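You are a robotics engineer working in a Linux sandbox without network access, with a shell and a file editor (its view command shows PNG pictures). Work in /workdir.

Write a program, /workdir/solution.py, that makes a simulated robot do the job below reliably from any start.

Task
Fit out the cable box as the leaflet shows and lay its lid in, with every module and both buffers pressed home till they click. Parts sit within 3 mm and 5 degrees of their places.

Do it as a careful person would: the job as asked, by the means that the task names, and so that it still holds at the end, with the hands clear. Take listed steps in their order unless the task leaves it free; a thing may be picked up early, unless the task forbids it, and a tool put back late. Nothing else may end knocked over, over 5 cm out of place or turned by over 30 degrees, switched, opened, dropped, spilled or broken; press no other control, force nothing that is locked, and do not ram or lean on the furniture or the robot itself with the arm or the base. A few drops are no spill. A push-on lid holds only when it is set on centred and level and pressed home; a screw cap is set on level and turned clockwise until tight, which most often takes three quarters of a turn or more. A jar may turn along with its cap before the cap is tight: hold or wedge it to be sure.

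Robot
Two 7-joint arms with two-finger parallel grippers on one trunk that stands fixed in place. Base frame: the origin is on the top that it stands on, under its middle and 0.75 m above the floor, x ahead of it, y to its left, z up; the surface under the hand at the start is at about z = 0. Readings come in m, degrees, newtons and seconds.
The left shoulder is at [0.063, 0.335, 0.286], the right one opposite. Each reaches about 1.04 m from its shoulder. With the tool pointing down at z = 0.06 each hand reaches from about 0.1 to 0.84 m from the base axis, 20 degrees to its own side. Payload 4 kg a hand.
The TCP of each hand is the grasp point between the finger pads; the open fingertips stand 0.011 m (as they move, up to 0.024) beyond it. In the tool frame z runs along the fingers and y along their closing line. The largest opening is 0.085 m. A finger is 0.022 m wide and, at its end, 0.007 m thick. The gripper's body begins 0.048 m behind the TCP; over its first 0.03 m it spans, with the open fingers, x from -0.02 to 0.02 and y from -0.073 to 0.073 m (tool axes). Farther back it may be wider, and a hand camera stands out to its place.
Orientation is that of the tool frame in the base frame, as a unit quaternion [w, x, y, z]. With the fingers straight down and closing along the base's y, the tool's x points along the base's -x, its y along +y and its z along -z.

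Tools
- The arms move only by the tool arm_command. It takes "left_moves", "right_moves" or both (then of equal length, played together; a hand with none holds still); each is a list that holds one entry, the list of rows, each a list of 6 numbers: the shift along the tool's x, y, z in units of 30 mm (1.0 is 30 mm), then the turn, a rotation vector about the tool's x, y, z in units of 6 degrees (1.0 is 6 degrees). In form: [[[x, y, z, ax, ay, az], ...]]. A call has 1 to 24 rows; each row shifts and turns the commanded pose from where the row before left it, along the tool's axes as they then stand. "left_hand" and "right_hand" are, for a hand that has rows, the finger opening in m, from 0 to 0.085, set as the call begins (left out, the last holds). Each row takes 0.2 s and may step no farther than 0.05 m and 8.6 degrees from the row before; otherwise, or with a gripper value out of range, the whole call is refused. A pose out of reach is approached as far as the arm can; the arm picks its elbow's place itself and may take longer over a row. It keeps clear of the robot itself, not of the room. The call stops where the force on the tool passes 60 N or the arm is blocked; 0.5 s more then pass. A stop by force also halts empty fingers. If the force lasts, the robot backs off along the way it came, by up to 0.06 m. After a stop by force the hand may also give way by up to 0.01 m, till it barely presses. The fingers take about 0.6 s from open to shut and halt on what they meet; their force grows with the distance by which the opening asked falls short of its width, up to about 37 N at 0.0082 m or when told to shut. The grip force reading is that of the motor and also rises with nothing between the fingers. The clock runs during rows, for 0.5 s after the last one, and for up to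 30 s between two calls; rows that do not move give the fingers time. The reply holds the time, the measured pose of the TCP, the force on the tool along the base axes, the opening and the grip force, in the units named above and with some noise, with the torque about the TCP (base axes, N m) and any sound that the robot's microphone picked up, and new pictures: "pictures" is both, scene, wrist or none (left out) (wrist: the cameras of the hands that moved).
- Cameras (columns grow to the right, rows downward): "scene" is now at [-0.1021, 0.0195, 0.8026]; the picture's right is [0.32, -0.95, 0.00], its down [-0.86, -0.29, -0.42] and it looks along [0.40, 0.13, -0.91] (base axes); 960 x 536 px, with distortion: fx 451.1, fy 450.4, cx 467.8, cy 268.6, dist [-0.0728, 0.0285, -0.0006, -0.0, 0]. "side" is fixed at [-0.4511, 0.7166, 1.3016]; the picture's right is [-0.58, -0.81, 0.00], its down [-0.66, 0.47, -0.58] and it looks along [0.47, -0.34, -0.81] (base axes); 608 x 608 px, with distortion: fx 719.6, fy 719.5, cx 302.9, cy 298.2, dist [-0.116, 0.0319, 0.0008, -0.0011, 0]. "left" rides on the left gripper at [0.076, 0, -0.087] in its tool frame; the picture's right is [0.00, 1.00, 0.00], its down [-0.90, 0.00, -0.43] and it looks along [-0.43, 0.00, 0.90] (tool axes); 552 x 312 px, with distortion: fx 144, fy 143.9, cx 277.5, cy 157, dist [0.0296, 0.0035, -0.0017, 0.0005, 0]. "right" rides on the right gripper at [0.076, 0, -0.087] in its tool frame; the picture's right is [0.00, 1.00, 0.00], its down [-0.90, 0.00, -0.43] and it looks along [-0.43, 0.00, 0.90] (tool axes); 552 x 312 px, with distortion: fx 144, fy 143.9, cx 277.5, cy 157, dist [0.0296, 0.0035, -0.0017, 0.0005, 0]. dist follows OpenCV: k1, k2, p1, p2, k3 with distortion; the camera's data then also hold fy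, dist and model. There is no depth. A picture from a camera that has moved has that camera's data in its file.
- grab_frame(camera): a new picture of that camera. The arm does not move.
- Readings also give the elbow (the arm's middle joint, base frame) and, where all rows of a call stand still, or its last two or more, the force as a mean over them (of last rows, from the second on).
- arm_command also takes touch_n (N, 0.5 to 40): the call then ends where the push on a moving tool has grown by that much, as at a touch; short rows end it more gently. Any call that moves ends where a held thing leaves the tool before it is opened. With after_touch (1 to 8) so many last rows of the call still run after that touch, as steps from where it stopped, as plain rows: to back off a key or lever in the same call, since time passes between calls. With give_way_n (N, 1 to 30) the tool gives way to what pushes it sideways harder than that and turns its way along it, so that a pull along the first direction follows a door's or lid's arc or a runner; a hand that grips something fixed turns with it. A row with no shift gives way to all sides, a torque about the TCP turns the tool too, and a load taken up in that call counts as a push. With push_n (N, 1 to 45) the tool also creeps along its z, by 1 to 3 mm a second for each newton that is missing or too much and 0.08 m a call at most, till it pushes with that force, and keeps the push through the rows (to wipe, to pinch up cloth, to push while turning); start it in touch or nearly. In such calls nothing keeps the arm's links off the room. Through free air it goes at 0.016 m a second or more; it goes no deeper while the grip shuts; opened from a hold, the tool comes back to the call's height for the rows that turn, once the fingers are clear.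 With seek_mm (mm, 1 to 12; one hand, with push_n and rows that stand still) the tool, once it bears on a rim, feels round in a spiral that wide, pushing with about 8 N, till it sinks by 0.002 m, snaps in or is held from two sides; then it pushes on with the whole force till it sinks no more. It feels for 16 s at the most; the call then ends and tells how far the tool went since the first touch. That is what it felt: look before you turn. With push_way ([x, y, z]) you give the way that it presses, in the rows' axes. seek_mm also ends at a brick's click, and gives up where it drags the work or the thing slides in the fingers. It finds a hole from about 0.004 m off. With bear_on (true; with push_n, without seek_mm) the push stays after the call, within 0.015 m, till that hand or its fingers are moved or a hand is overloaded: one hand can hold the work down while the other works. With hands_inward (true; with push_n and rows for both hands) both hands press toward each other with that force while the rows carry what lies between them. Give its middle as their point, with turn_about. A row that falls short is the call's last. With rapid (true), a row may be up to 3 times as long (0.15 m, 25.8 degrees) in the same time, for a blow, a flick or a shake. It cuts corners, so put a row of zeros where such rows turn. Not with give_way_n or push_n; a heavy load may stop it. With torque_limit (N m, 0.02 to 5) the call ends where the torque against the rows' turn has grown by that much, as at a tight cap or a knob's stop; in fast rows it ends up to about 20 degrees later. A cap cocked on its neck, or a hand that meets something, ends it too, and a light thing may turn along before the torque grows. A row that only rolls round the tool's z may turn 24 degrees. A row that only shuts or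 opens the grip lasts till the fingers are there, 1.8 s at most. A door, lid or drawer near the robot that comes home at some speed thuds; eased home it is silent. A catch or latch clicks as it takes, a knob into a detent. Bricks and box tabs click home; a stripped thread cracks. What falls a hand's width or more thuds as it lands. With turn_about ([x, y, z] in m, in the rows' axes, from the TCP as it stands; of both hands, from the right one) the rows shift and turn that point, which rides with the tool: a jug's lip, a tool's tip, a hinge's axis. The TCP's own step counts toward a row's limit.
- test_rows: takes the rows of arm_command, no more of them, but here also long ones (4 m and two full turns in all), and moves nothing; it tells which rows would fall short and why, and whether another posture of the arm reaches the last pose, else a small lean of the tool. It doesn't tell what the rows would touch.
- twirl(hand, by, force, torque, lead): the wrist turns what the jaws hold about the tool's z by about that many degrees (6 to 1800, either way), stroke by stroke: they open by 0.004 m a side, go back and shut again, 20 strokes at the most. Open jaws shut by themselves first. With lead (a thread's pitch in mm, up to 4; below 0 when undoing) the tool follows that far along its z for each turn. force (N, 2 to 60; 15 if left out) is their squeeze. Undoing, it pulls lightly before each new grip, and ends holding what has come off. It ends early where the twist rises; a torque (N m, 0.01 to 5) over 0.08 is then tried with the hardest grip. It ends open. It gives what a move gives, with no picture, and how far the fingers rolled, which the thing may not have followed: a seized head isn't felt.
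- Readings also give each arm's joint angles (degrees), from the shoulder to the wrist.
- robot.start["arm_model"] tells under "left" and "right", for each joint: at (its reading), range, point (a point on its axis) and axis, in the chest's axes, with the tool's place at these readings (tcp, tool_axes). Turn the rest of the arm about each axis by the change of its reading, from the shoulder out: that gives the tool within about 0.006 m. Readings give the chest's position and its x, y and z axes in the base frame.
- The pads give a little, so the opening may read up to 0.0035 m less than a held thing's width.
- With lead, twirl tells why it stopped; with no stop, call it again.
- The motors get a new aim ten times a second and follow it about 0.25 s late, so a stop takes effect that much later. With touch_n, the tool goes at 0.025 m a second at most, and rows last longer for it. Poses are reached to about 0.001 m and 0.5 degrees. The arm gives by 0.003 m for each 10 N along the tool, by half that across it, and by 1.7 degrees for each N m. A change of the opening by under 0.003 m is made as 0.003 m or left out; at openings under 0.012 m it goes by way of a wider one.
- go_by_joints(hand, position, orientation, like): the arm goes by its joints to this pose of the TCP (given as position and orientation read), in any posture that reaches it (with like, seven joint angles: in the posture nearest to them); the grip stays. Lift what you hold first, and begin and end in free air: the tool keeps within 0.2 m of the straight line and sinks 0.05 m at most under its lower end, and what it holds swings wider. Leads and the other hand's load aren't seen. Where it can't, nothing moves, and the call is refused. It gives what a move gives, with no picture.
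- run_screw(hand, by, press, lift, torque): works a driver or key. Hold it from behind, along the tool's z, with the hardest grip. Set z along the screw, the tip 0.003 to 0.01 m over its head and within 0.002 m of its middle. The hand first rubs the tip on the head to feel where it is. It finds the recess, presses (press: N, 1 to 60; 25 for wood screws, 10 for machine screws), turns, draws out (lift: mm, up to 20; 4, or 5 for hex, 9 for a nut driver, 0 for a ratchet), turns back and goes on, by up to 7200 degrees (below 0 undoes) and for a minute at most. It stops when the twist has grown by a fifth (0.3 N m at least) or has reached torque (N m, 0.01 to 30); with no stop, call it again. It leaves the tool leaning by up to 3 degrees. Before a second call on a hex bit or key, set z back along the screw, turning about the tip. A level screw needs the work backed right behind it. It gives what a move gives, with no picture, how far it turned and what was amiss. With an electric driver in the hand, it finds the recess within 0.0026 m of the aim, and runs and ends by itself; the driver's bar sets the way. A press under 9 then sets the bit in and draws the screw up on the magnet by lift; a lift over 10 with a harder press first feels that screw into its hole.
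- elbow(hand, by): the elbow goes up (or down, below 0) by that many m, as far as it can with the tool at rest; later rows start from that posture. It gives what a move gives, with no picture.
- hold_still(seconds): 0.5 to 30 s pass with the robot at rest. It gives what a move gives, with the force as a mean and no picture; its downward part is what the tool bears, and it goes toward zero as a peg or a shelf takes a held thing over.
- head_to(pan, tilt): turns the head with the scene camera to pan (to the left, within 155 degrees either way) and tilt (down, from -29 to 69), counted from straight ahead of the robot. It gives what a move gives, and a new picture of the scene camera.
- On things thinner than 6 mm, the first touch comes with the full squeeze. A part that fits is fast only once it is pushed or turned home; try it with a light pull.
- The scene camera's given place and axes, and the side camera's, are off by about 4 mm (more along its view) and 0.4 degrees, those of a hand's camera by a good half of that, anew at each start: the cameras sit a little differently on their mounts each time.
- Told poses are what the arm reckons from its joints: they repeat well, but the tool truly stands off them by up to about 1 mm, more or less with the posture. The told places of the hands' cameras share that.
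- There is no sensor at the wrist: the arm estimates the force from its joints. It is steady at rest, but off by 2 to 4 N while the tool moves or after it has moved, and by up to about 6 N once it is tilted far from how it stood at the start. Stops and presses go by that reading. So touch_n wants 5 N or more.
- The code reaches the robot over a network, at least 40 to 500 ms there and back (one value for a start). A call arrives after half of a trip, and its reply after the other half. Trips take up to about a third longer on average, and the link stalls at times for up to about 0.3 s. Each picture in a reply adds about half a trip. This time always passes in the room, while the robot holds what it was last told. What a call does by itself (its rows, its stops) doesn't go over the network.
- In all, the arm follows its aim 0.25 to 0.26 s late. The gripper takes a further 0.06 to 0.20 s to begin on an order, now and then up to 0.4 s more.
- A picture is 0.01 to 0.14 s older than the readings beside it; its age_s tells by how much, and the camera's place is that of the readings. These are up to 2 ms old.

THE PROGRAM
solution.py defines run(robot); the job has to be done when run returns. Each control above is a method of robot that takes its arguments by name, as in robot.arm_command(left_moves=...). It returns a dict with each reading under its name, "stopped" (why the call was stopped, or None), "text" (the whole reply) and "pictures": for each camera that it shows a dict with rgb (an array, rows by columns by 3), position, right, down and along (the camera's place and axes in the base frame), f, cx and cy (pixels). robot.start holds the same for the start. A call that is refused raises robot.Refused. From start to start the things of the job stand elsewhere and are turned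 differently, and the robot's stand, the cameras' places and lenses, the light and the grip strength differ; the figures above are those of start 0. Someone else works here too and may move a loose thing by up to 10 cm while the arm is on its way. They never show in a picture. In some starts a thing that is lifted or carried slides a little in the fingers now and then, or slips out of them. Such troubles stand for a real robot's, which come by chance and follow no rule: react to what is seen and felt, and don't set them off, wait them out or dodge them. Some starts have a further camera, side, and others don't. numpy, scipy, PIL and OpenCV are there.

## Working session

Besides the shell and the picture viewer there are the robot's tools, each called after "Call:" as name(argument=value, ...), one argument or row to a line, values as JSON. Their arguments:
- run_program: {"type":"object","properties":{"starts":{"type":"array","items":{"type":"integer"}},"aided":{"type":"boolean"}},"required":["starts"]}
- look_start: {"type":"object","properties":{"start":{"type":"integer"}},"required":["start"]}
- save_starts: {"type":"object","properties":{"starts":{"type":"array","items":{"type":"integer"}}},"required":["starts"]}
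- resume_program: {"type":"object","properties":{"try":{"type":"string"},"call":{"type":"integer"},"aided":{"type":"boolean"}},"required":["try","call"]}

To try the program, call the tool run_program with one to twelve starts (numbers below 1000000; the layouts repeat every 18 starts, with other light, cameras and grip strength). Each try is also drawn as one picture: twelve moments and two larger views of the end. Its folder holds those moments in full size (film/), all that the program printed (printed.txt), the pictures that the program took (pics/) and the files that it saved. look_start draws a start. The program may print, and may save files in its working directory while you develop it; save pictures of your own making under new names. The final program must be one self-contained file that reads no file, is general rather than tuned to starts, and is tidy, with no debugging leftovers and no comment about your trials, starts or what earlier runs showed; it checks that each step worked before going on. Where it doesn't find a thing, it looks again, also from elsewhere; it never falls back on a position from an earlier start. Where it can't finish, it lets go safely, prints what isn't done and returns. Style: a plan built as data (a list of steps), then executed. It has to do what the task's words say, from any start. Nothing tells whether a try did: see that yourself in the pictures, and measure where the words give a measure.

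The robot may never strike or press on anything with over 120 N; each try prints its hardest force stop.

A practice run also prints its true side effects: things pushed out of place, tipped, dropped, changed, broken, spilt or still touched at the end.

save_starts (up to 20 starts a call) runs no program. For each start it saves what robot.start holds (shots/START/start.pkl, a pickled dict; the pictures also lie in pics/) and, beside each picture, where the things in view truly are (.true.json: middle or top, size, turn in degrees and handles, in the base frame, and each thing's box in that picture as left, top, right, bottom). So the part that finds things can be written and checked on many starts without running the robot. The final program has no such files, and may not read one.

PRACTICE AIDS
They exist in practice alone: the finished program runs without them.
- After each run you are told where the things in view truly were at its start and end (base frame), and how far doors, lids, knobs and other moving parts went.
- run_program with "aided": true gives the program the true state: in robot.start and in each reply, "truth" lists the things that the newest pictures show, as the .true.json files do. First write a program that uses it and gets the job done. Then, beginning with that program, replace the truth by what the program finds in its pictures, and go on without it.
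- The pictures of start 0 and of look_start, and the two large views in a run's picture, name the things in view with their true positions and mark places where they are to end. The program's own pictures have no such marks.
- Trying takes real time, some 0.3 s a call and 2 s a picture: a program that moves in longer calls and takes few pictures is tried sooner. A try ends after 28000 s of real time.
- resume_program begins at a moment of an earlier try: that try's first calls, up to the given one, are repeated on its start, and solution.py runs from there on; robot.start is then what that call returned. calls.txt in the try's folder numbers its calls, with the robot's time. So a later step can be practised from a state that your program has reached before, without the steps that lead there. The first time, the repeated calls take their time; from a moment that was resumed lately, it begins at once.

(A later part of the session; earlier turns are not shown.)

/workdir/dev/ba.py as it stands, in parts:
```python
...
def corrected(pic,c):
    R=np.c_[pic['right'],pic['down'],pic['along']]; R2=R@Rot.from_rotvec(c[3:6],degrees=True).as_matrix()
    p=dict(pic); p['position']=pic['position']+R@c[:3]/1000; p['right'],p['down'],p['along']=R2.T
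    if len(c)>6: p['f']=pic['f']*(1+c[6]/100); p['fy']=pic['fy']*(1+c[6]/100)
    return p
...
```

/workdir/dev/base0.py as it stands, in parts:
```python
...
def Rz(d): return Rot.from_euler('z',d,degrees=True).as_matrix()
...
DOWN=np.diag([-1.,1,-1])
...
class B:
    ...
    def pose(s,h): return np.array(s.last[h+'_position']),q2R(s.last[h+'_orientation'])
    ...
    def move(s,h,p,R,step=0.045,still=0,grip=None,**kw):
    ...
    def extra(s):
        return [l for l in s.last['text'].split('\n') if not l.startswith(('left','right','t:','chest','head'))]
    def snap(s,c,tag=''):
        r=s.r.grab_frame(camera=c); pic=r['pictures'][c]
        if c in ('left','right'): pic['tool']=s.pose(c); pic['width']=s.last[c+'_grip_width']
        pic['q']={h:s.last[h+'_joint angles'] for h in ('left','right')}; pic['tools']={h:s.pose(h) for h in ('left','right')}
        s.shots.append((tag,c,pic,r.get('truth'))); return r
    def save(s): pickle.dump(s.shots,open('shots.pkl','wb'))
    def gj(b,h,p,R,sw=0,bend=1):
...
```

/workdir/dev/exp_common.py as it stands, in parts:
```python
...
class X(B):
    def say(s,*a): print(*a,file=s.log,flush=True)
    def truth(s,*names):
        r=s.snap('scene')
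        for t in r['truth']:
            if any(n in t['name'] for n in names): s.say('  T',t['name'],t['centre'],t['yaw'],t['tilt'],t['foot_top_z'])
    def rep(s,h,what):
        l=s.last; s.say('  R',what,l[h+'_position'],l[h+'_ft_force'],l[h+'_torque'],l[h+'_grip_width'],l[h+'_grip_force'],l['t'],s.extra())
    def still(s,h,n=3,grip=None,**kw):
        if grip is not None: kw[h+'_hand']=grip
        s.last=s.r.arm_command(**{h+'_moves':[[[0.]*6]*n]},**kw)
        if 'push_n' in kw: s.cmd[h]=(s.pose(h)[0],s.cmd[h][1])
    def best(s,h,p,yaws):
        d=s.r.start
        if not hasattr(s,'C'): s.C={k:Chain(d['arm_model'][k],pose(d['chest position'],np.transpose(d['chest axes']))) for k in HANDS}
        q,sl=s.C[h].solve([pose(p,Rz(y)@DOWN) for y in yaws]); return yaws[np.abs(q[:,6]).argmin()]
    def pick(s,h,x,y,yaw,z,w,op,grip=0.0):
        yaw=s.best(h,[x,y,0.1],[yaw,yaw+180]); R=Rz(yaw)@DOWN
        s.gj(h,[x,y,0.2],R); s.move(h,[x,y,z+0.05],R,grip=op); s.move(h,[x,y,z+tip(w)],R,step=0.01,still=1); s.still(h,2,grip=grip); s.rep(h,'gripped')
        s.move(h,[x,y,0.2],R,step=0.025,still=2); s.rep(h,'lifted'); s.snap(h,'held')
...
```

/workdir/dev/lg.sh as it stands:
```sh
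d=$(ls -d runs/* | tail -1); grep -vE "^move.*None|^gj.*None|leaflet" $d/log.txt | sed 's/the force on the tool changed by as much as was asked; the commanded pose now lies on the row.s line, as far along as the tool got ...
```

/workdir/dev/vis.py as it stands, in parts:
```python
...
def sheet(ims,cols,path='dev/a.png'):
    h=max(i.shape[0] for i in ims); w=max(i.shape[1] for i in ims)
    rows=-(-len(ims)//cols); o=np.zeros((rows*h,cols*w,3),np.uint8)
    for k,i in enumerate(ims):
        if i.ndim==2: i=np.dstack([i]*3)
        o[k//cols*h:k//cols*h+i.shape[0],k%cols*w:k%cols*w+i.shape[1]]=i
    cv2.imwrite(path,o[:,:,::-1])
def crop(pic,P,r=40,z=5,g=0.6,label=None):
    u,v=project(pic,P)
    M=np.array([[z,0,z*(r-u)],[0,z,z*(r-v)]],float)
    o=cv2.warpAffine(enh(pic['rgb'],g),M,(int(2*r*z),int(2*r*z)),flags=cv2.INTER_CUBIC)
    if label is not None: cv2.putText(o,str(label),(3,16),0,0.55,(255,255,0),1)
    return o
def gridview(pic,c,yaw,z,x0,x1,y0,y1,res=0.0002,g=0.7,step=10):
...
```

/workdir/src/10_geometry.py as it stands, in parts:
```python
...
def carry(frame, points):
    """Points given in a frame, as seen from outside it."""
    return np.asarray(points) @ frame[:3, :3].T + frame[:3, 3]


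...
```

```bash
cd /workdir; python3 - <<'EOF'
import sys; sys.path.insert(0,'dev')
from vis import *; from ba import corrected
S=pickle.load(open('runs/010_start0/shots.pkl','rb'))
sc=[s for s in S if s[1]=='scene']
S=[s for s in S if s[1]!='scene']; print([(i,s[0]) for i,s in enumerate(S)])
c=np.array([0.3, 2.15, 1.29, -0.25, 0.19, -0.01])
L=[gridview(corrected(s[2],c),(0.43,-0.3),0,0.0063,-18,18,-18,18,res=0.0001,g=1,step=3) for s in S if s[0]=='laid']
L+=[crop(corrected(s[2],c),[0.158,-0.008,0.055],26,7,0.6,s[0]) for s in S if s[0] in('over','touch','seek','press')]
L+=[crop(corrected(S[6][2],c),[0.43,-0.3,0.156],26,7,0.6,'held')]
sheet(L,5)
EOF
grep -n "" runs/010_start0/calls.txt | awk -F'[: ]' '$3>275 && $3<308' | tr '\n' ';'
```

```text
[(0, 'held'), (1, 'laid'), (2, 'laid'), (3, 'laid'), (4, 'laid'), (5, 'laid'), (6, 'held'), (7, 'over'), (8, 'touch'), (9, 'seek'), (10, 'press'), (11, 'held'), (12, 'lidover'), (13, 'done')]
147:147 278.1 s go_by_joints;148:148 280.3 s arm_command;149:149 280.5 s grab_frame;150:150 280.6 s grab_frame;151:151 284.7 s arm_command;152:152 284.8 s grab_frame;153:153 284.9 s grab_frame;154:154 302.2 s arm_command;155:155 302.3 s grab_frame;156:156 302.4 s grab_frame;157:157 304.1 s arm_command;158:158 306.1 s arm_command;159:159 306.2 s grab_frame;
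```

View /workdir/dev/a.png

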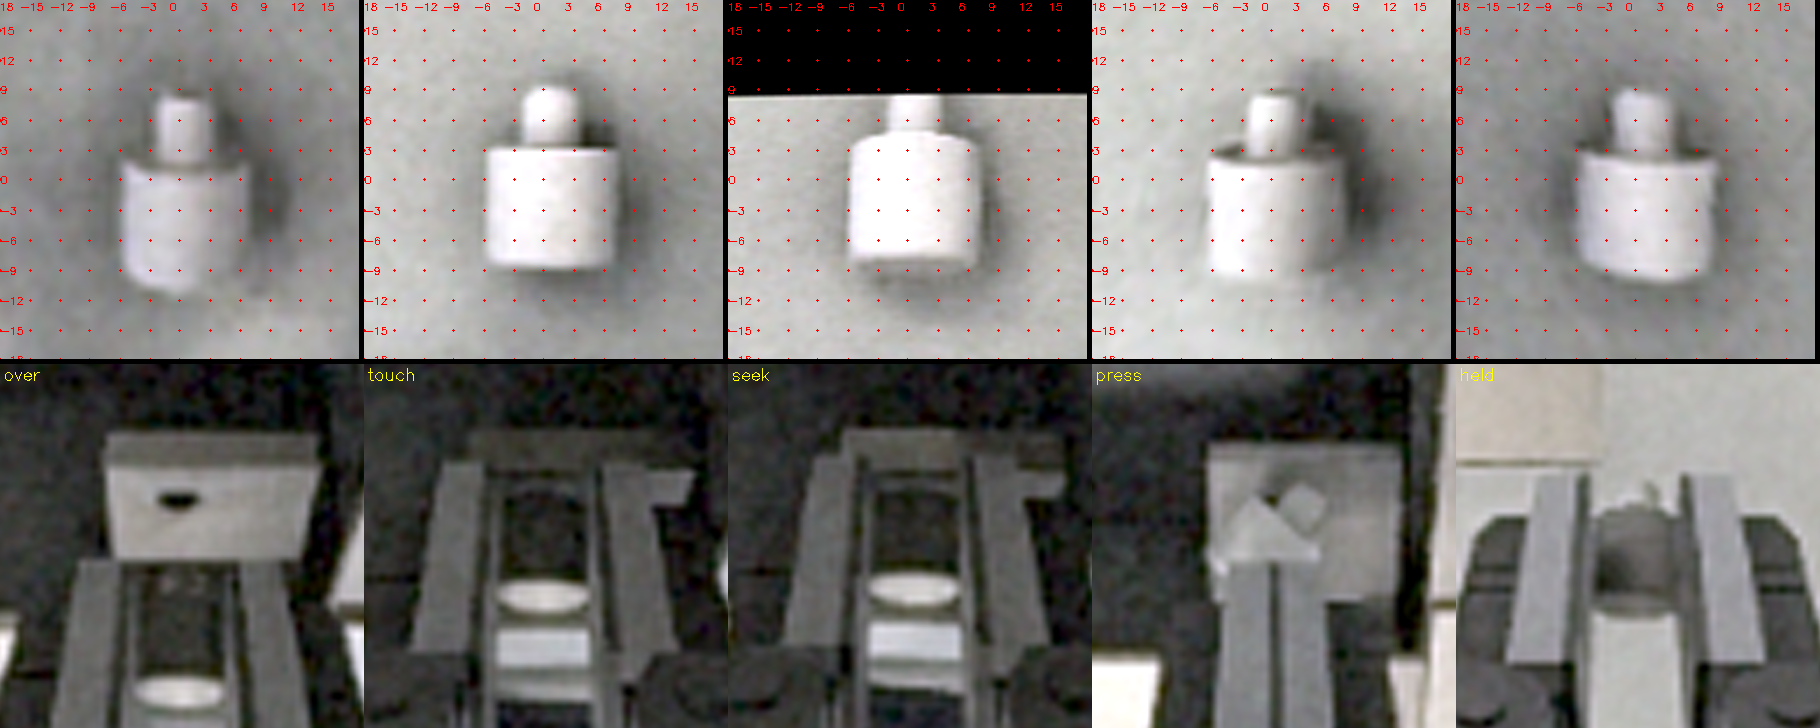

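```bash
cd /workdir
cp solution.py dev/exp3.py
cat src/10_geometry.py src/40_chain.py dev/base0.py dev/exp_common.py > solution.py; cat >> solution.py <<'EOF'
def run(robot):
    b=X(robot); h='right'
    p,R=b.pose(h)
    for k in (2,1,0,-1,-2,-3,-4,-6,-8,-10):
        b.move(h,p+[0,0,k*0.001],R,step=0.001,still=3); b.rep(h,k)
        if k in(-3,-6,-10): b.truth('lid buffer')
    b.move(h,p+[0,0,-0.001],R,step=0.003,still=3); b.rep(h,'back')
    b.still(h,2,grip=0.019); b.rep(h,'open'); b.truth('lid buffer')
    b.move(h,p+[0,0,0.05],R,step=0.01); b.truth('lid buffer','frame')
    b.save()
EOF
```

```text
(no output)
```

Call:
resume_program(
  try="010_start0",
  call=151,
  aided=true,
)

```text
start 0: the program ran to its end; ended at 310 s after 18 calls; force stops 0; side effects: none; picture: runs/011_start0/film.png
truly, at the start (base frame, m): cable box middle [0.196, 0.121, 0.029], turned -90.0 degrees; cord grommet middle [0.369, 0.63, 0.015], turned 25.0 degrees; cord grommet middle [-0.009, 0.312, 0.015], turned 19.0 degrees; flap frame middle [0.349, 0.359, 0.011], turned -89.0 degrees; flap lid middle [0.366, -0.049, 0.009], turned -89.0 degrees; switch module middle [0.166, -0.104, 0.016], turned 101.0 degrees; socket module middle [0.267, -0.087, 0.016], turned -129.0 degrees; socket module middle [0.189, -0.295, 0.016], turned 66.0 degrees; charger module middle [0.144, -0.212, 0.016], turned -127.0 degrees; data module middle [0.048, 0.156, 0.016], turned 176.0 degrees; lid buffer middle [0.183, 0.325, 0.006], turned 153.0 degrees; lid buffer middle [0.102, 0.149, 0.006], turned -175.0 degrees; cable box leaflet middle [0.544, 0.168, 0.132], turned -87.0 degrees; buffer holder middle [0.222, 0.426, 0.006], turned -89.0 degrees
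truly, at the end (base frame, m): cable box middle [0.195, 0.121, 0.029], turned -91.0 degrees; cord grommet middle [0.193, -0.037, 0.043], turned -90.0 degrees; cord grommet middle [-0.009, 0.312, 0.015], turned 19.0 degrees; flap frame middle [0.195, 0.121, 0.054], turned -91.0 degrees; flap lid middle [0.366, -0.049, 0.009], turned -89.0 degrees; switch module middle [0.208, 0.231, 0.025], turned 90.0 degrees; socket module middle [0.208, 0.176, 0.024], turned -90.0 degrees; socket module middle [0.189, -0.295, 0.016], turned 66.0 degrees; charger module middle [0.144, -0.212, 0.016], turned -127.0 degrees; data module middle [0.207, 0.122, 0.024], turned 89.0 degrees; lid buffer middle [0.183, 0.325, 0.006], turned 153.0 degrees; lid buffer middle [0.158, -0.009, 0.051], turned 8.0 degrees; buffer holder middle [0.222, 0.426, 0.006], turned -89.0 degrees; cable box leaflet middle [0.544, 0.168, 0.132], turned -87.0 degrees
```

```bash
cd /workdir; bash dev/lg.sh | grep -v "0.183, 0.325"
```

```text
  R 2 [0.1754, -0.008, 0.0757] [1.2, 0.7, 1.1] [-0.16, -0.04, -0.05] 0.0125 36.7 286.5 []
  R 1 [0.1755, -0.0081, 0.0748] [1.3, 1.1, 0.9] [-0.17, -0.09, 0.09] 0.0125 37.2 288.1 []
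  R 0 [0.1756, -0.0082, 0.0737] [0.9, 0.1, 1.0] [-0.08, -0.06, -0.03] 0.0125 37.3 289.7 []
  R -1 [0.1757, -0.0081, 0.0736] [0.9, 0.0, 3.1] [-0.06, 0.0, -0.04] 0.0125 36.8 291.3 []
  R -2 [0.1758, -0.008, 0.0735] [1.0, -0.1, 5.5] [-0.09, 0.05, -0.03] 0.0125 36.5 292.9 []
  R -3 [0.1755, -0.0081, 0.0734] [1.8, -0.4, 7.9] [-0.08, 0.08, -0.02] 0.0125 37.0 294.4 []
  T lid buffer [0.158, -0.008, 0.053] 7.0 2 [0.044, 0.062]
  R -4 [0.1757, -0.008, 0.0733] [1.2, -0.4, 8.3] [-0.08, 0.09, -0.03] 0.0125 36.2 296.2 []
  R -6 [0.1758, -0.0078, 0.073] [1.3, -0.9, 13.0] [-0.09, 0.17, -0.03] 0.0125 37.0 298.0 []
  T lid buffer [0.158, -0.008, 0.053] 7.0 2 [0.043, 0.062]
  R -8 [0.1759, -0.0078, 0.0724] [2.5, -2.7, 31.0] [-0.19, 0.18, 0.23] 0.0125 37.3 300.9 ['heard: snap']
  R -10 [0.176, -0.0078, 0.0722] [2.5, -4.5, 50.9] [-0.32, 0.3, 0.22] 0.0125 36.3 303.9 []
  T lid buffer [0.158, -0.008, 0.052] 7.0 2 [0.043, 0.061]
  R back [0.1759, -0.0078, 0.0723] [4.0, -3.6, 50.8] [-0.38, 0.48, 0.24] 0.0125 36.4 305.4 []
  R open [0.176, -0.0077, 0.0726] [0.8, 1.5, 1.4] [-0.3, -0.16, -0.07] 0.0194 0.1 307.6 []
  T lid buffer [0.158, -0.009, 0.051] 8.0 0 [0.043, 0.06]
  T flap frame [0.195, 0.121, 0.054] -91.0 0 [0.043, 0.065]
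  T lid buffer [0.158, -0.009, 0.051] 8.0 0 [0.043, 0.06]
```

```bash
cd /workdir
cat src/10_geometry.py src/40_chain.py dev/base0.py dev/exp_common.py > solution.py; cat >> solution.py <<'EOF'
def run(robot):
    import time
    b=X(robot); h='right'; b.say(time.time())
    T=robot.start['truth']; base=np.array([0.06,-0.33])
    box=[t for t in T if t['name']=='cable box'][0]; z0=box['foot_top_z'][0]
    def room(t): return min(np.hypot(*(np.array(t['centre'])-u['centre'])[:2])-0.1*('box' in u['name']) for u in T if u is not t)
    c=[t for t in T if 'module' in t['name'] and 'socket' not in t['name'] and 0.26<np.hypot(*(t['centre'][:2]-base))<0.65]
    m=max(c,key=room); name=m['name']
    p,R=b.pose('left'); b.move('left',[0.3,0.2,0.6],R)
    for i in range(14):
        x,y=m['centre'][:2]; yaw=b.best(h,[x,y,.1],[m['yaw']+k for k in (0,90,180,270)]); R=Rz(yaw)@DOWN
        if i==0: b.gj(h,[x,y,0.2],R)
        b.move(h,[x,y,0.1],R,grip=0.06)
        if i==0:
            m=[t for t in b.snap(h)['truth'] if t['name']==name][0]; b.say('  at hover',x,y,m['centre']); 
            x,y=m['centre'][:2]; yaw=b.best(h,[x,y,.1],[m['yaw']+k for k in (0,90,180,270)]); R=Rz(yaw)@DOWN; b.move(h,[x,y,0.1],R)
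        b.move(h,[x,y,z0+0.042],R,step=0.015); b.still(h,1,grip=0); w=b.last['right_grip_width']
        b.move(h,[x,y,0.14],R,step=0.03); e=b.extra(); b.move(h,[x,y+0.15,0.14],R); e+=b.extra(); b.move(h,[x,y,0.14],R); e+=b.extra()
        t=[t for t in b.snap(h)['truth'] if t['name']==name][0]
        b.say('  carry',i,w,b.last['right_grip_width'],np.round((np.array(t['centre'])-b.pose(h)[0])@R*1000),t['tilt'],e)
        if b.last['right_grip_width']>0.03:
            b.move(h,[x,y,z0+0.06],R); b.move(h,[x,y,z0+0.035],R,step=0.004,touch_n=5); b.still(h,1,grip=0.06); b.move(h,[x,y,0.1],R)
            m=dict(t)
        else:
            m=t; b.say('  fell',t)
            if t['tilt']>5: break
    b.move(h,[x,y,0.2],R)
    BX=pose(box['centre'],Rz(box['yaw'])); g=carry(BX,[0,0.061,0])
    if 0.3<np.hypot(*(g[:2]-base))<0.65 and abs(box['yaw']+40)<1:
        b.pick(h,g[0],g[1],box['yaw'],z0+0.03,0.003,0.025); b.truth('cable box'); R=b.cmd[h][1]; g=carry(BX,[-0.065,0.061,0])
        b.move(h,[g[0],g[1],0.08],R); b.move(h,[g[0],g[1],0.04],R,step=0.003,touch_n=8); b.still(h,1,grip=0.025); b.move(h,[g[0],g[1],0.2],R)
    b.say(time.time())
EOF
```

```text
(no output)
```

Call:
run_program(
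  starts=[2,3,5,6,7,12],
  aided=true,
)

```text
start 2: the program ran to its end; ended at 239 s after 170 calls; force stops 0; side effects: none; picture: runs/012_start2/film.png
truly, at the start (base frame, m): cable box middle [0.322, -0.23, 0.029], turned -40.0 degrees; cord grommet middle [0.157, -0.33, 0.015], turned -23.0 degrees; cord grommet middle [0.246, -0.357, 0.015], turned 135.0 degrees; flap frame middle [0.289, 0.039, 0.011], turned -42.0 degrees; flap lid middle [0.589, -0.169, 0.009], turned -37.0 degrees; switch module middle [0.497, -0.517, 0.016], turned -103.0 degrees; socket module middle [0.67, -0.397, 0.016], turned 11.0 degrees; socket module middle [0.515, -0.368, 0.016], turned 87.0 degrees; charger module middle [0.584, -0.438, 0.016], turned -152.0 degrees; data module middle [0.347, -0.471, 0.016], turned -63.0 degrees; lid buffer middle [0.145, -0.254, 0.006], turned 79.0 degrees; lid buffer middle [-0.027, -0.106, 0.006], turned 83.0 degrees; cable box leaflet middle [0.552, 0.087, 0.132], turned -40.0 degrees
truly, at the end (base frame, m): cable box middle [0.272, -0.187, 0.029], turned -40.0 degrees; cord grommet middle [0.157, -0.33, 0.015], turned -23.0 degrees; cord grommet middle [0.246, -0.357, 0.015], turned 135.0 degrees; flap frame middle [0.289, 0.039, 0.011], turned -42.0 degrees; flap lid middle [0.589, -0.169, 0.009], turned -37.0 degrees; switch module middle [0.497, -0.517, 0.016], turned -103.0 degrees; socket module middle [0.67, -0.397, 0.016], turned 11.0 degrees; socket module middle [0.515, -0.368, 0.016], turned 87.0 degrees; charger module middle [0.584, -0.438, 0.016], turned -152.0 degrees; data module middle [0.344, -0.472, 0.016], turned -63.0 degrees; lid buffer middle [0.145, -0.254, 0.006],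 turned 79.0 degrees; lid buffer middle [-0.027, -0.106, 0.006], turned 83.0 degrees; buffer holder middle [0.147, 0.013, 0.006], turned -40.0 degrees; cable box leaflet middle [0.552, 0.087, 0.132], turned -40.0 degrees

start 3: the program ran to its end; ended at 250 s after 155 calls; force stops 0; side effects: none; picture: runs/012_start3/film.png
truly, at the start (base frame, m): cable box middle [0.203, -0.135, 0.02], turned -46.0 degrees; cord grommet middle [0.065, -0.226, 0.006], turned -147.0 degrees; cord grommet middle [0.01, -0.113, 0.006], turned -96.0 degrees; flap frame middle [0.223, 0.108, 0.002], turned -54.0 degrees; flap lid middle [0.437, -0.167, 0.0], turned -50.0 degrees; switch module middle [0.409, -0.421, 0.007], turned 176.0 degrees; socket module middle [0.338, -0.322, 0.007], turned -164.0 degrees; socket module middle [0.217, -0.474, 0.007], turned 23.0 degrees; charger module middle [0.135, -0.264, 0.007], turned -134.0 degrees; data module middle [0.189, -0.352, 0.007], turned -54.0 degrees; lid buffer middle [-0.027, 0.129, -0.003], turned 168.0 degrees; lid buffer middle [-0.057, 0.201, -0.003], turned -157.0 degrees; cable box leaflet middle [0.479, 0.105, 0.123], turned -50.0 degrees; buffer holder middle [0.068, 0.097, -0.003], turned -50.0 degrees
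truly, at the end (base frame, m): cable box middle [0.203, -0.135, 0.02], turned -46.0 degrees; cord grommet middle [0.065, -0.226, 0.006], turned -147.0 degrees; cord grommet middle [0.01, -0.113, 0.006], turned -96.0 degrees; flap frame middle [0.223, 0.108, 0.002], turned -54.0 degrees; flap lid middle [0.437, -0.167, 0.0], turned -50.0 degrees; switch module middle [0.415, -0.421, 0.007], turned 177.0 degrees; socket module middle [0.338, -0.322, 0.007], turned -164.0 degrees; socket module middle [0.217, -0.474, 0.007], turned 23.0 degrees; charger module middle [0.135, -0.264, 0.007], turned -134.0 degrees; data module middle [0.189, -0.352, 0.007], turned -54.0 degrees; lid buffer middle [-0.027, 0.129, -0.003], turned 168.0 degrees; lid buffer middle [-0.057, 0.201, -0.003], turned -157.0 degrees

start 5: the program ran to its end; ended at 211 s after 159 calls; force stops 0; side effects: none; picture: runs/012_start5/film.png
truly, at the start (base frame, m): cable box middle [0.29, -0.154, 0.022], turned -51.0 degrees; cord grommet middle [-0.114, 0.155, 0.008], turned 59.0 degrees; cord grommet middle [-0.182, 0.0, 0.008], turned 10.0 degrees; flap frame middle [0.288, 0.089, 0.004], turned -50.0 degrees; flap lid middle [0.507, -0.202, 0.002], turned -51.0 degrees; switch module middle [0.42, -0.457, 0.01], turned 147.0 degrees; socket module middle [0.545, -0.535, 0.01], turned 98.0 degrees; socket module middle [0.19, -0.324, 0.01], turned -11.0 degrees; charger module middle [0.521, -0.426, 0.01], turned -177.0 degrees; data module middle [0.189, -0.223, 0.01], turned -57.0 degrees; lid buffer middle [0.104, -0.097, 0.0], turned 91.0 degrees; lid buffer middle [0.046, -0.091, 0.0], turned 128.0 degrees; cable box leaflet middle [0.552, 0.065, 0.126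], turned -49.0 degrees; buffer holder middle [0.147, 0.064, 0.011], turned -50.0 degrees
truly, at the end (base frame, m): cable box middle [0.29, -0.154, 0.022], turned -51.0 degrees; cord grommet middle [-0.114, 0.155, 0.008], turned 59.0 degrees; cord grommet middle [-0.182, 0.0, 0.008], turned 10.0 degrees; flap frame middle [0.288, 0.089, 0.004], turned -50.0 degrees; flap lid middle [0.507, -0.202, 0.002], turned -51.0 degrees; switch module middle [0.422, -0.455, 0.01], turned 146.0 degrees; socket module middle [0.545, -0.535, 0.01], turned 98.0 degrees; socket module middle [0.19, -0.324, 0.01], turned -11.0 degrees; charger module middle [0.521, -0.426, 0.01], turned -177.0 degrees; data module middle [0.189, -0.223, 0.01], turned -57.0 degrees; lid buffer middle [0.104, -0.097, 0.0], turned 91.0 degrees; lid buffer middle [0.046, -0.091, 0.0], turned 128.0 degrees

start 6: the program ran to its end; ended at 253 s after 159 calls; force stops 0; side effects: none; picture: runs/012_start6/film.png
truly, at the start (base frame, m): cable box middle [0.249, -0.17, 0.02], turned -42.0 degrees; cord grommet middle [-0.193, 0.083, 0.006], turned 141.0 degrees; cord grommet middle [-0.092, -0.244, 0.006], turned -44.0 degrees; flap frame middle [0.206, 0.084, 0.002], turned -41.0 degrees; flap lid middle [0.453, -0.18, 0.0], turned -43.0 degrees; switch module middle [0.555, -0.484, 0.008], turned 50.0 degrees; socket module middle [0.224, -0.36, 0.008], turned -97.0 degrees; socket module middle [0.312, -0.441, 0.008], turned 91.0 degrees; charger module middle [0.45, -0.365, 0.008], turned 162.0 degrees; data module middle [0.472, -0.537, 0.008], turned 54.0 degrees; lid buffer middle [-0.017, -0.097, -0.003], turned 38.0 degrees; lid buffer middle [0.075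, -0.223, -0.003], turned -172.0 degrees; cable box leaflet middle [0.496, 0.086, 0.123], turned -42.0 degrees; buffer holder middle [0.087, 0.038, -0.003], turned -42.0 degrees
truly, at the end (base frame, m): cable box middle [0.249, -0.17, 0.02], turned -42.0 degrees; cord grommet middle [-0.193, 0.083, 0.006], turned 141.0 degrees; cord grommet middle [-0.092, -0.244, 0.006], turned -44.0 degrees; flap frame middle [0.206, 0.084, 0.002], turned -41.0 degrees; flap lid middle [0.453, -0.18, 0.0], turned -43.0 degrees; switch module middle [0.555, -0.484, 0.008], turned 50.0 degrees; socket module middle [0.224, -0.36, 0.008], turned -97.0 degrees; socket module middle [0.312, -0.441, 0.008], turned 91.0 degrees; charger module middle [0.456, -0.369, 0.008], turned 160.0 degrees; data module middle [0.472, -0.537, 0.008], turned 54.0 degrees; lid buffer middle [-0.017, -0.097, -0.003], turned 38.0 degrees; lid buffer middle [0.075, -0.223, -0.003], turned -172.0 degrees

start 7: the program ran to its end; ended at 248 s after 155 calls; force stops 0; side effects: none; picture: runs/012_start7/film.png
truly, at the start (base frame, m): cable box middle [0.239, -0.14, 0.027], turned -47.0 degrees; cord grommet middle [0.147, 0.342, 0.013], turned -137.0 degrees; cord grommet middle [-0.013, 0.15, 0.013], turned -166.0 degrees; flap frame middle [0.204, 0.136, 0.009], turned -45.0 degrees; flap lid middle [0.472, -0.154, 0.007], turned -53.0 degrees; switch module middle [0.444, -0.443, 0.015], turned -37.0 degrees; socket module middle [0.31, -0.354, 0.015], turned -148.0 degrees; socket module middle [0.415, -0.344, 0.015], turned -173.0 degrees; charger module middle [0.329, -0.504, 0.015], turned -20.0 degrees; data module middle [0.166, -0.277, 0.015], turned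 81.0 degrees; lid buffer middle [0.088, 0.018, 0.004], turned -10.0 degrees; lid buffer middle [0.139, -0.196, 0.004], turned 70.0 degrees; cable box leaflet middle [0.506, 0.106, 0.131], turned -47.0 degrees; buffer holder middle [0.096, 0.082, 0.004], turned -47.0 degrees
truly, at the end (base frame, m): cable box middle [0.239, -0.14, 0.027], turned -47.0 degrees; cord grommet middle [0.147, 0.342, 0.013], turned -137.0 degrees; cord grommet middle [-0.013, 0.15, 0.013], turned -166.0 degrees; flap frame middle [0.204, 0.136, 0.009], turned -45.0 degrees; flap lid middle [0.472, -0.154, 0.007], turned -53.0 degrees; switch module middle [0.444, -0.443, 0.015], turned -37.0 degrees; socket module middle [0.31, -0.354, 0.015], turned -148.0 degrees; socket module middle [0.415, -0.344, 0.015], turned -173.0 degrees; charger module middle [0.334, -0.465, 0.015], turned -22.0 degrees; data module middle [0.166, -0.277, 0.015], turned 81.0 degrees; lid buffer middle [0.088, 0.018, 0.004], turned -10.0 degrees; lid buffer middle [0.139, -0.196, 0.004], turned 70.0 degrees

start 12: the program ran to its end; ended at 224 s after 155 calls; force stops 0; side effects: none; picture: runs/012_start12/film.png
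truly, at the start (base frame, m): cable box middle [0.3, -0.291, 0.022], turned 38.0 degrees; cord grommet middle [-0.158, 0.151, 0.008], turned 80.0 degrees; cord grommet middle [0.252, -0.101, 0.008], turned 4.0 degrees; flap frame middle [0.222, 0.09, 0.004], turned -37.0 degrees; flap lid middle [0.581, -0.171, 0.002], turned -44.0 degrees; switch module middle [0.528, -0.606, 0.01], turned 118.0 degrees; socket module middle [0.492, -0.309, 0.01], turned -143.0 degrees; socket module middle [0.427, -0.412, 0.01], turned 102.0 degrees; charger module middle [0.404, -0.53, 0.01], turned -82.0 degrees; data module middle [0.606, -0.401, 0.01], turned -26.0 degrees; lid buffer middle [-0.035, -0.069, -0.001], turned -122.0 degrees; lid buffer middle [0.079, -0.247, -0.001], turned 91.0 degrees; cable box leaflet middle [0.516, 0.119, 0.126], turned -39.0 degrees
truly, at the end (base frame, m): cable box middle [0.3, -0.291, 0.022], turned 38.0 degrees; cord grommet middle [-0.158, 0.151, 0.008], turned 80.0 degrees; cord grommet middle [0.252, -0.101, 0.008], turned 4.0 degrees; flap frame middle [0.222, 0.09, 0.004], turned -37.0 degrees; flap lid middle [0.581, -0.171, 0.002], turned -44.0 degrees; switch module middle [0.528, -0.606, 0.01], turned 118.0 degrees; socket module middle [0.492, -0.309, 0.01], turned -143.0 degrees; socket module middle [0.427, -0.412, 0.01], turned 102.0 degrees; charger module middle [0.404, -0.53, 0.01], turned -82.0 degrees; data module middle [0.589, -0.407, 0.01], turned -27.0 degrees; lid buffer middle [-0.035, -0.069, -0.001], turned -122.0 degrees; lid buffer middle [0.079, -0.247, -0.001], turned 91.0 degrees
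```

```bash
cd /workdir; for d in $(ls -d runs/* | tail -6); do echo $d; grep -vE "^move|^gj.*None|leaflet" $d/log.txt | grep -vE "carry [0-9]+ 0.04[0-9]* 0.04[0-9]* \[ ?-?[01]\. +-?[01]\. +2[56]\.\] 0 \[\]" | cut -c1-260; done
```

```text
runs/012_start12
1799031725.9033093
  at hover 0.606 -0.401 [0.606, -0.401, 0.01]
  carry 2 0.0451 0.0301 [-20.  10. 131.] 0 ['heard: thud', 'stopped in row 4 (right hand): the held thing left the tool; the commanded pose is now the measured one']
  carry 4 0.0448 0.0448 [ 1. -0. 25.] 1 []
  carry 7 0.0448 0.0 [  3.  -6. 130.] 0 ['stopped in row 4 (right hand): the held thing left the tool; the commanded pose is now the measured one']
  fell {'name': 'data module', 'centre': [0.59, -0.403, 0.01], 'size': [0.045, 0.045, 0.034], 'yaw': -26.0, 'tilt': 0, 'foot_top_z': [-0.007, 0.027]}
1799031905.110105
runs/012_start2
1799031727.926462
  at hover 0.347 -0.471 [0.347, -0.471, 0.016]
  carry 11 0.0452 0.0448 [ 2.  0. 25.] 0 []
  R gripped [0.3614, -0.1834, 0.054] [0.4, 0.5, -0.4] [-0.38, -0.14, 0.22] 0.0028 90.3 229.2 []
  R lifted [0.3604, -0.1841, 0.1986] [1.4, -0.1, -38.6] [1.42, -1.13, 0.14] 0.0032 90.6 231.6 []
  T cable box [0.32, -0.23, 0.173] -40.0 1 [0.142, 0.204]
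1799031925.5369627
runs/012_start3
1799031715.3930721
  at hover 0.409 -0.421 [0.409, -0.421, 0.007]
  carry 0 0.0451 0.0 [  3.  -0. 133.] 0 ['heard: thud', 'stopped in row 4 (right hand): the held thing left the tool; the commanded pose is now the measured one']
  fell {'name': 'switch module', 'centre': [0.412, -0.421, 0.007], 'size': [0.045, 0.045, 0.034], 'yaw': 176.0, 'tilt': 0, 'foot_top_z': [-0.009, 0.024]}
  carry 5 0.0448 0.0448 [ 2.  0. 25.] 0 []
  carry 6 0.0448 0.0448 [ 2.  0. 25.] 0 []
  carry 8 0.0448 0.0448 [-2.  0. 25.] 0 []
  carry 10 0.0448 0.0448 [-1.  0. 25.] 1 []
  carry 11 0.0448 0.0448 [ 2.  0. 25.] 0 []
  carry 13 0.0448 0.0448 [ 1.  1. 24.] 0 []
1799031917.2731388
runs/012_start5
1799031713.8166175
  at hover 0.42 -0.457 [0.42, -0.457, 0.01]
  carry 2 0.0453 0.0453 [ 1. -1. 25.] 1 []
  carry 4 0.0447 0.0447 [ 1.  0. 24.] 0 []
  carry 10 0.0447 0.0447 [ 2. -1. 24.] 0 []
1799031886.3811016
runs/012_start6
1799031715.5054023
  at hover 0.45 -0.365 [0.45, -0.365, 0.008]
  carry 2 0.0452 0.0452 [ 2. -0. 24.] 0 []
  carry 3 0.0449 0.0449 [ 2.  0. 25.] 0 []
  carry 6 0.0449 0.0449 [ 2. -0. 25.] 0 []
  carry 9 0.0449 0.0449 [ 2. -1. 25.] 0 []
  carry 13 0.0449 0.0449 [ 2. -0. 26.] 0 []
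1799031919.138332
runs/012_start7
1799031715.6698167
  at hover 0.329 -0.504 [0.329, -0.504, 0.015]
  carry 1 0.0447 0.0447 [ 2.  0. 25.] 0 []
  carry 3 0.0447 0.0447 [ 2. -0. 26.] 0 []
  carry 4 0.0447 0.0287 [-14. -39. 125.] 0 ['heard: thud', 'stopped in row 4 (right hand): the held thing left the tool; the commanded pose is now the measured one']
  fell {'name': 'charger module', 'centre': [0.331, -0.462, 0.015], 'size': [0.045, 0.045, 0.034], 'yaw': -21.0, 'tilt': 0, 'foot_top_z': [-0.002, 0.031]}
  carry 10 0.0447 0.0447 [ 1. -1. 29.] 1 []
  carry 11 0.0447 0.0447 [-1.  1. 24.] 0 []
  carry 12 0.0452 0.0447 [ 2.  0. 29.] 1 []
  carry 13 0.0447 0.0447 [ 3.  0. 25.] 0 []
1799031915.223135
```

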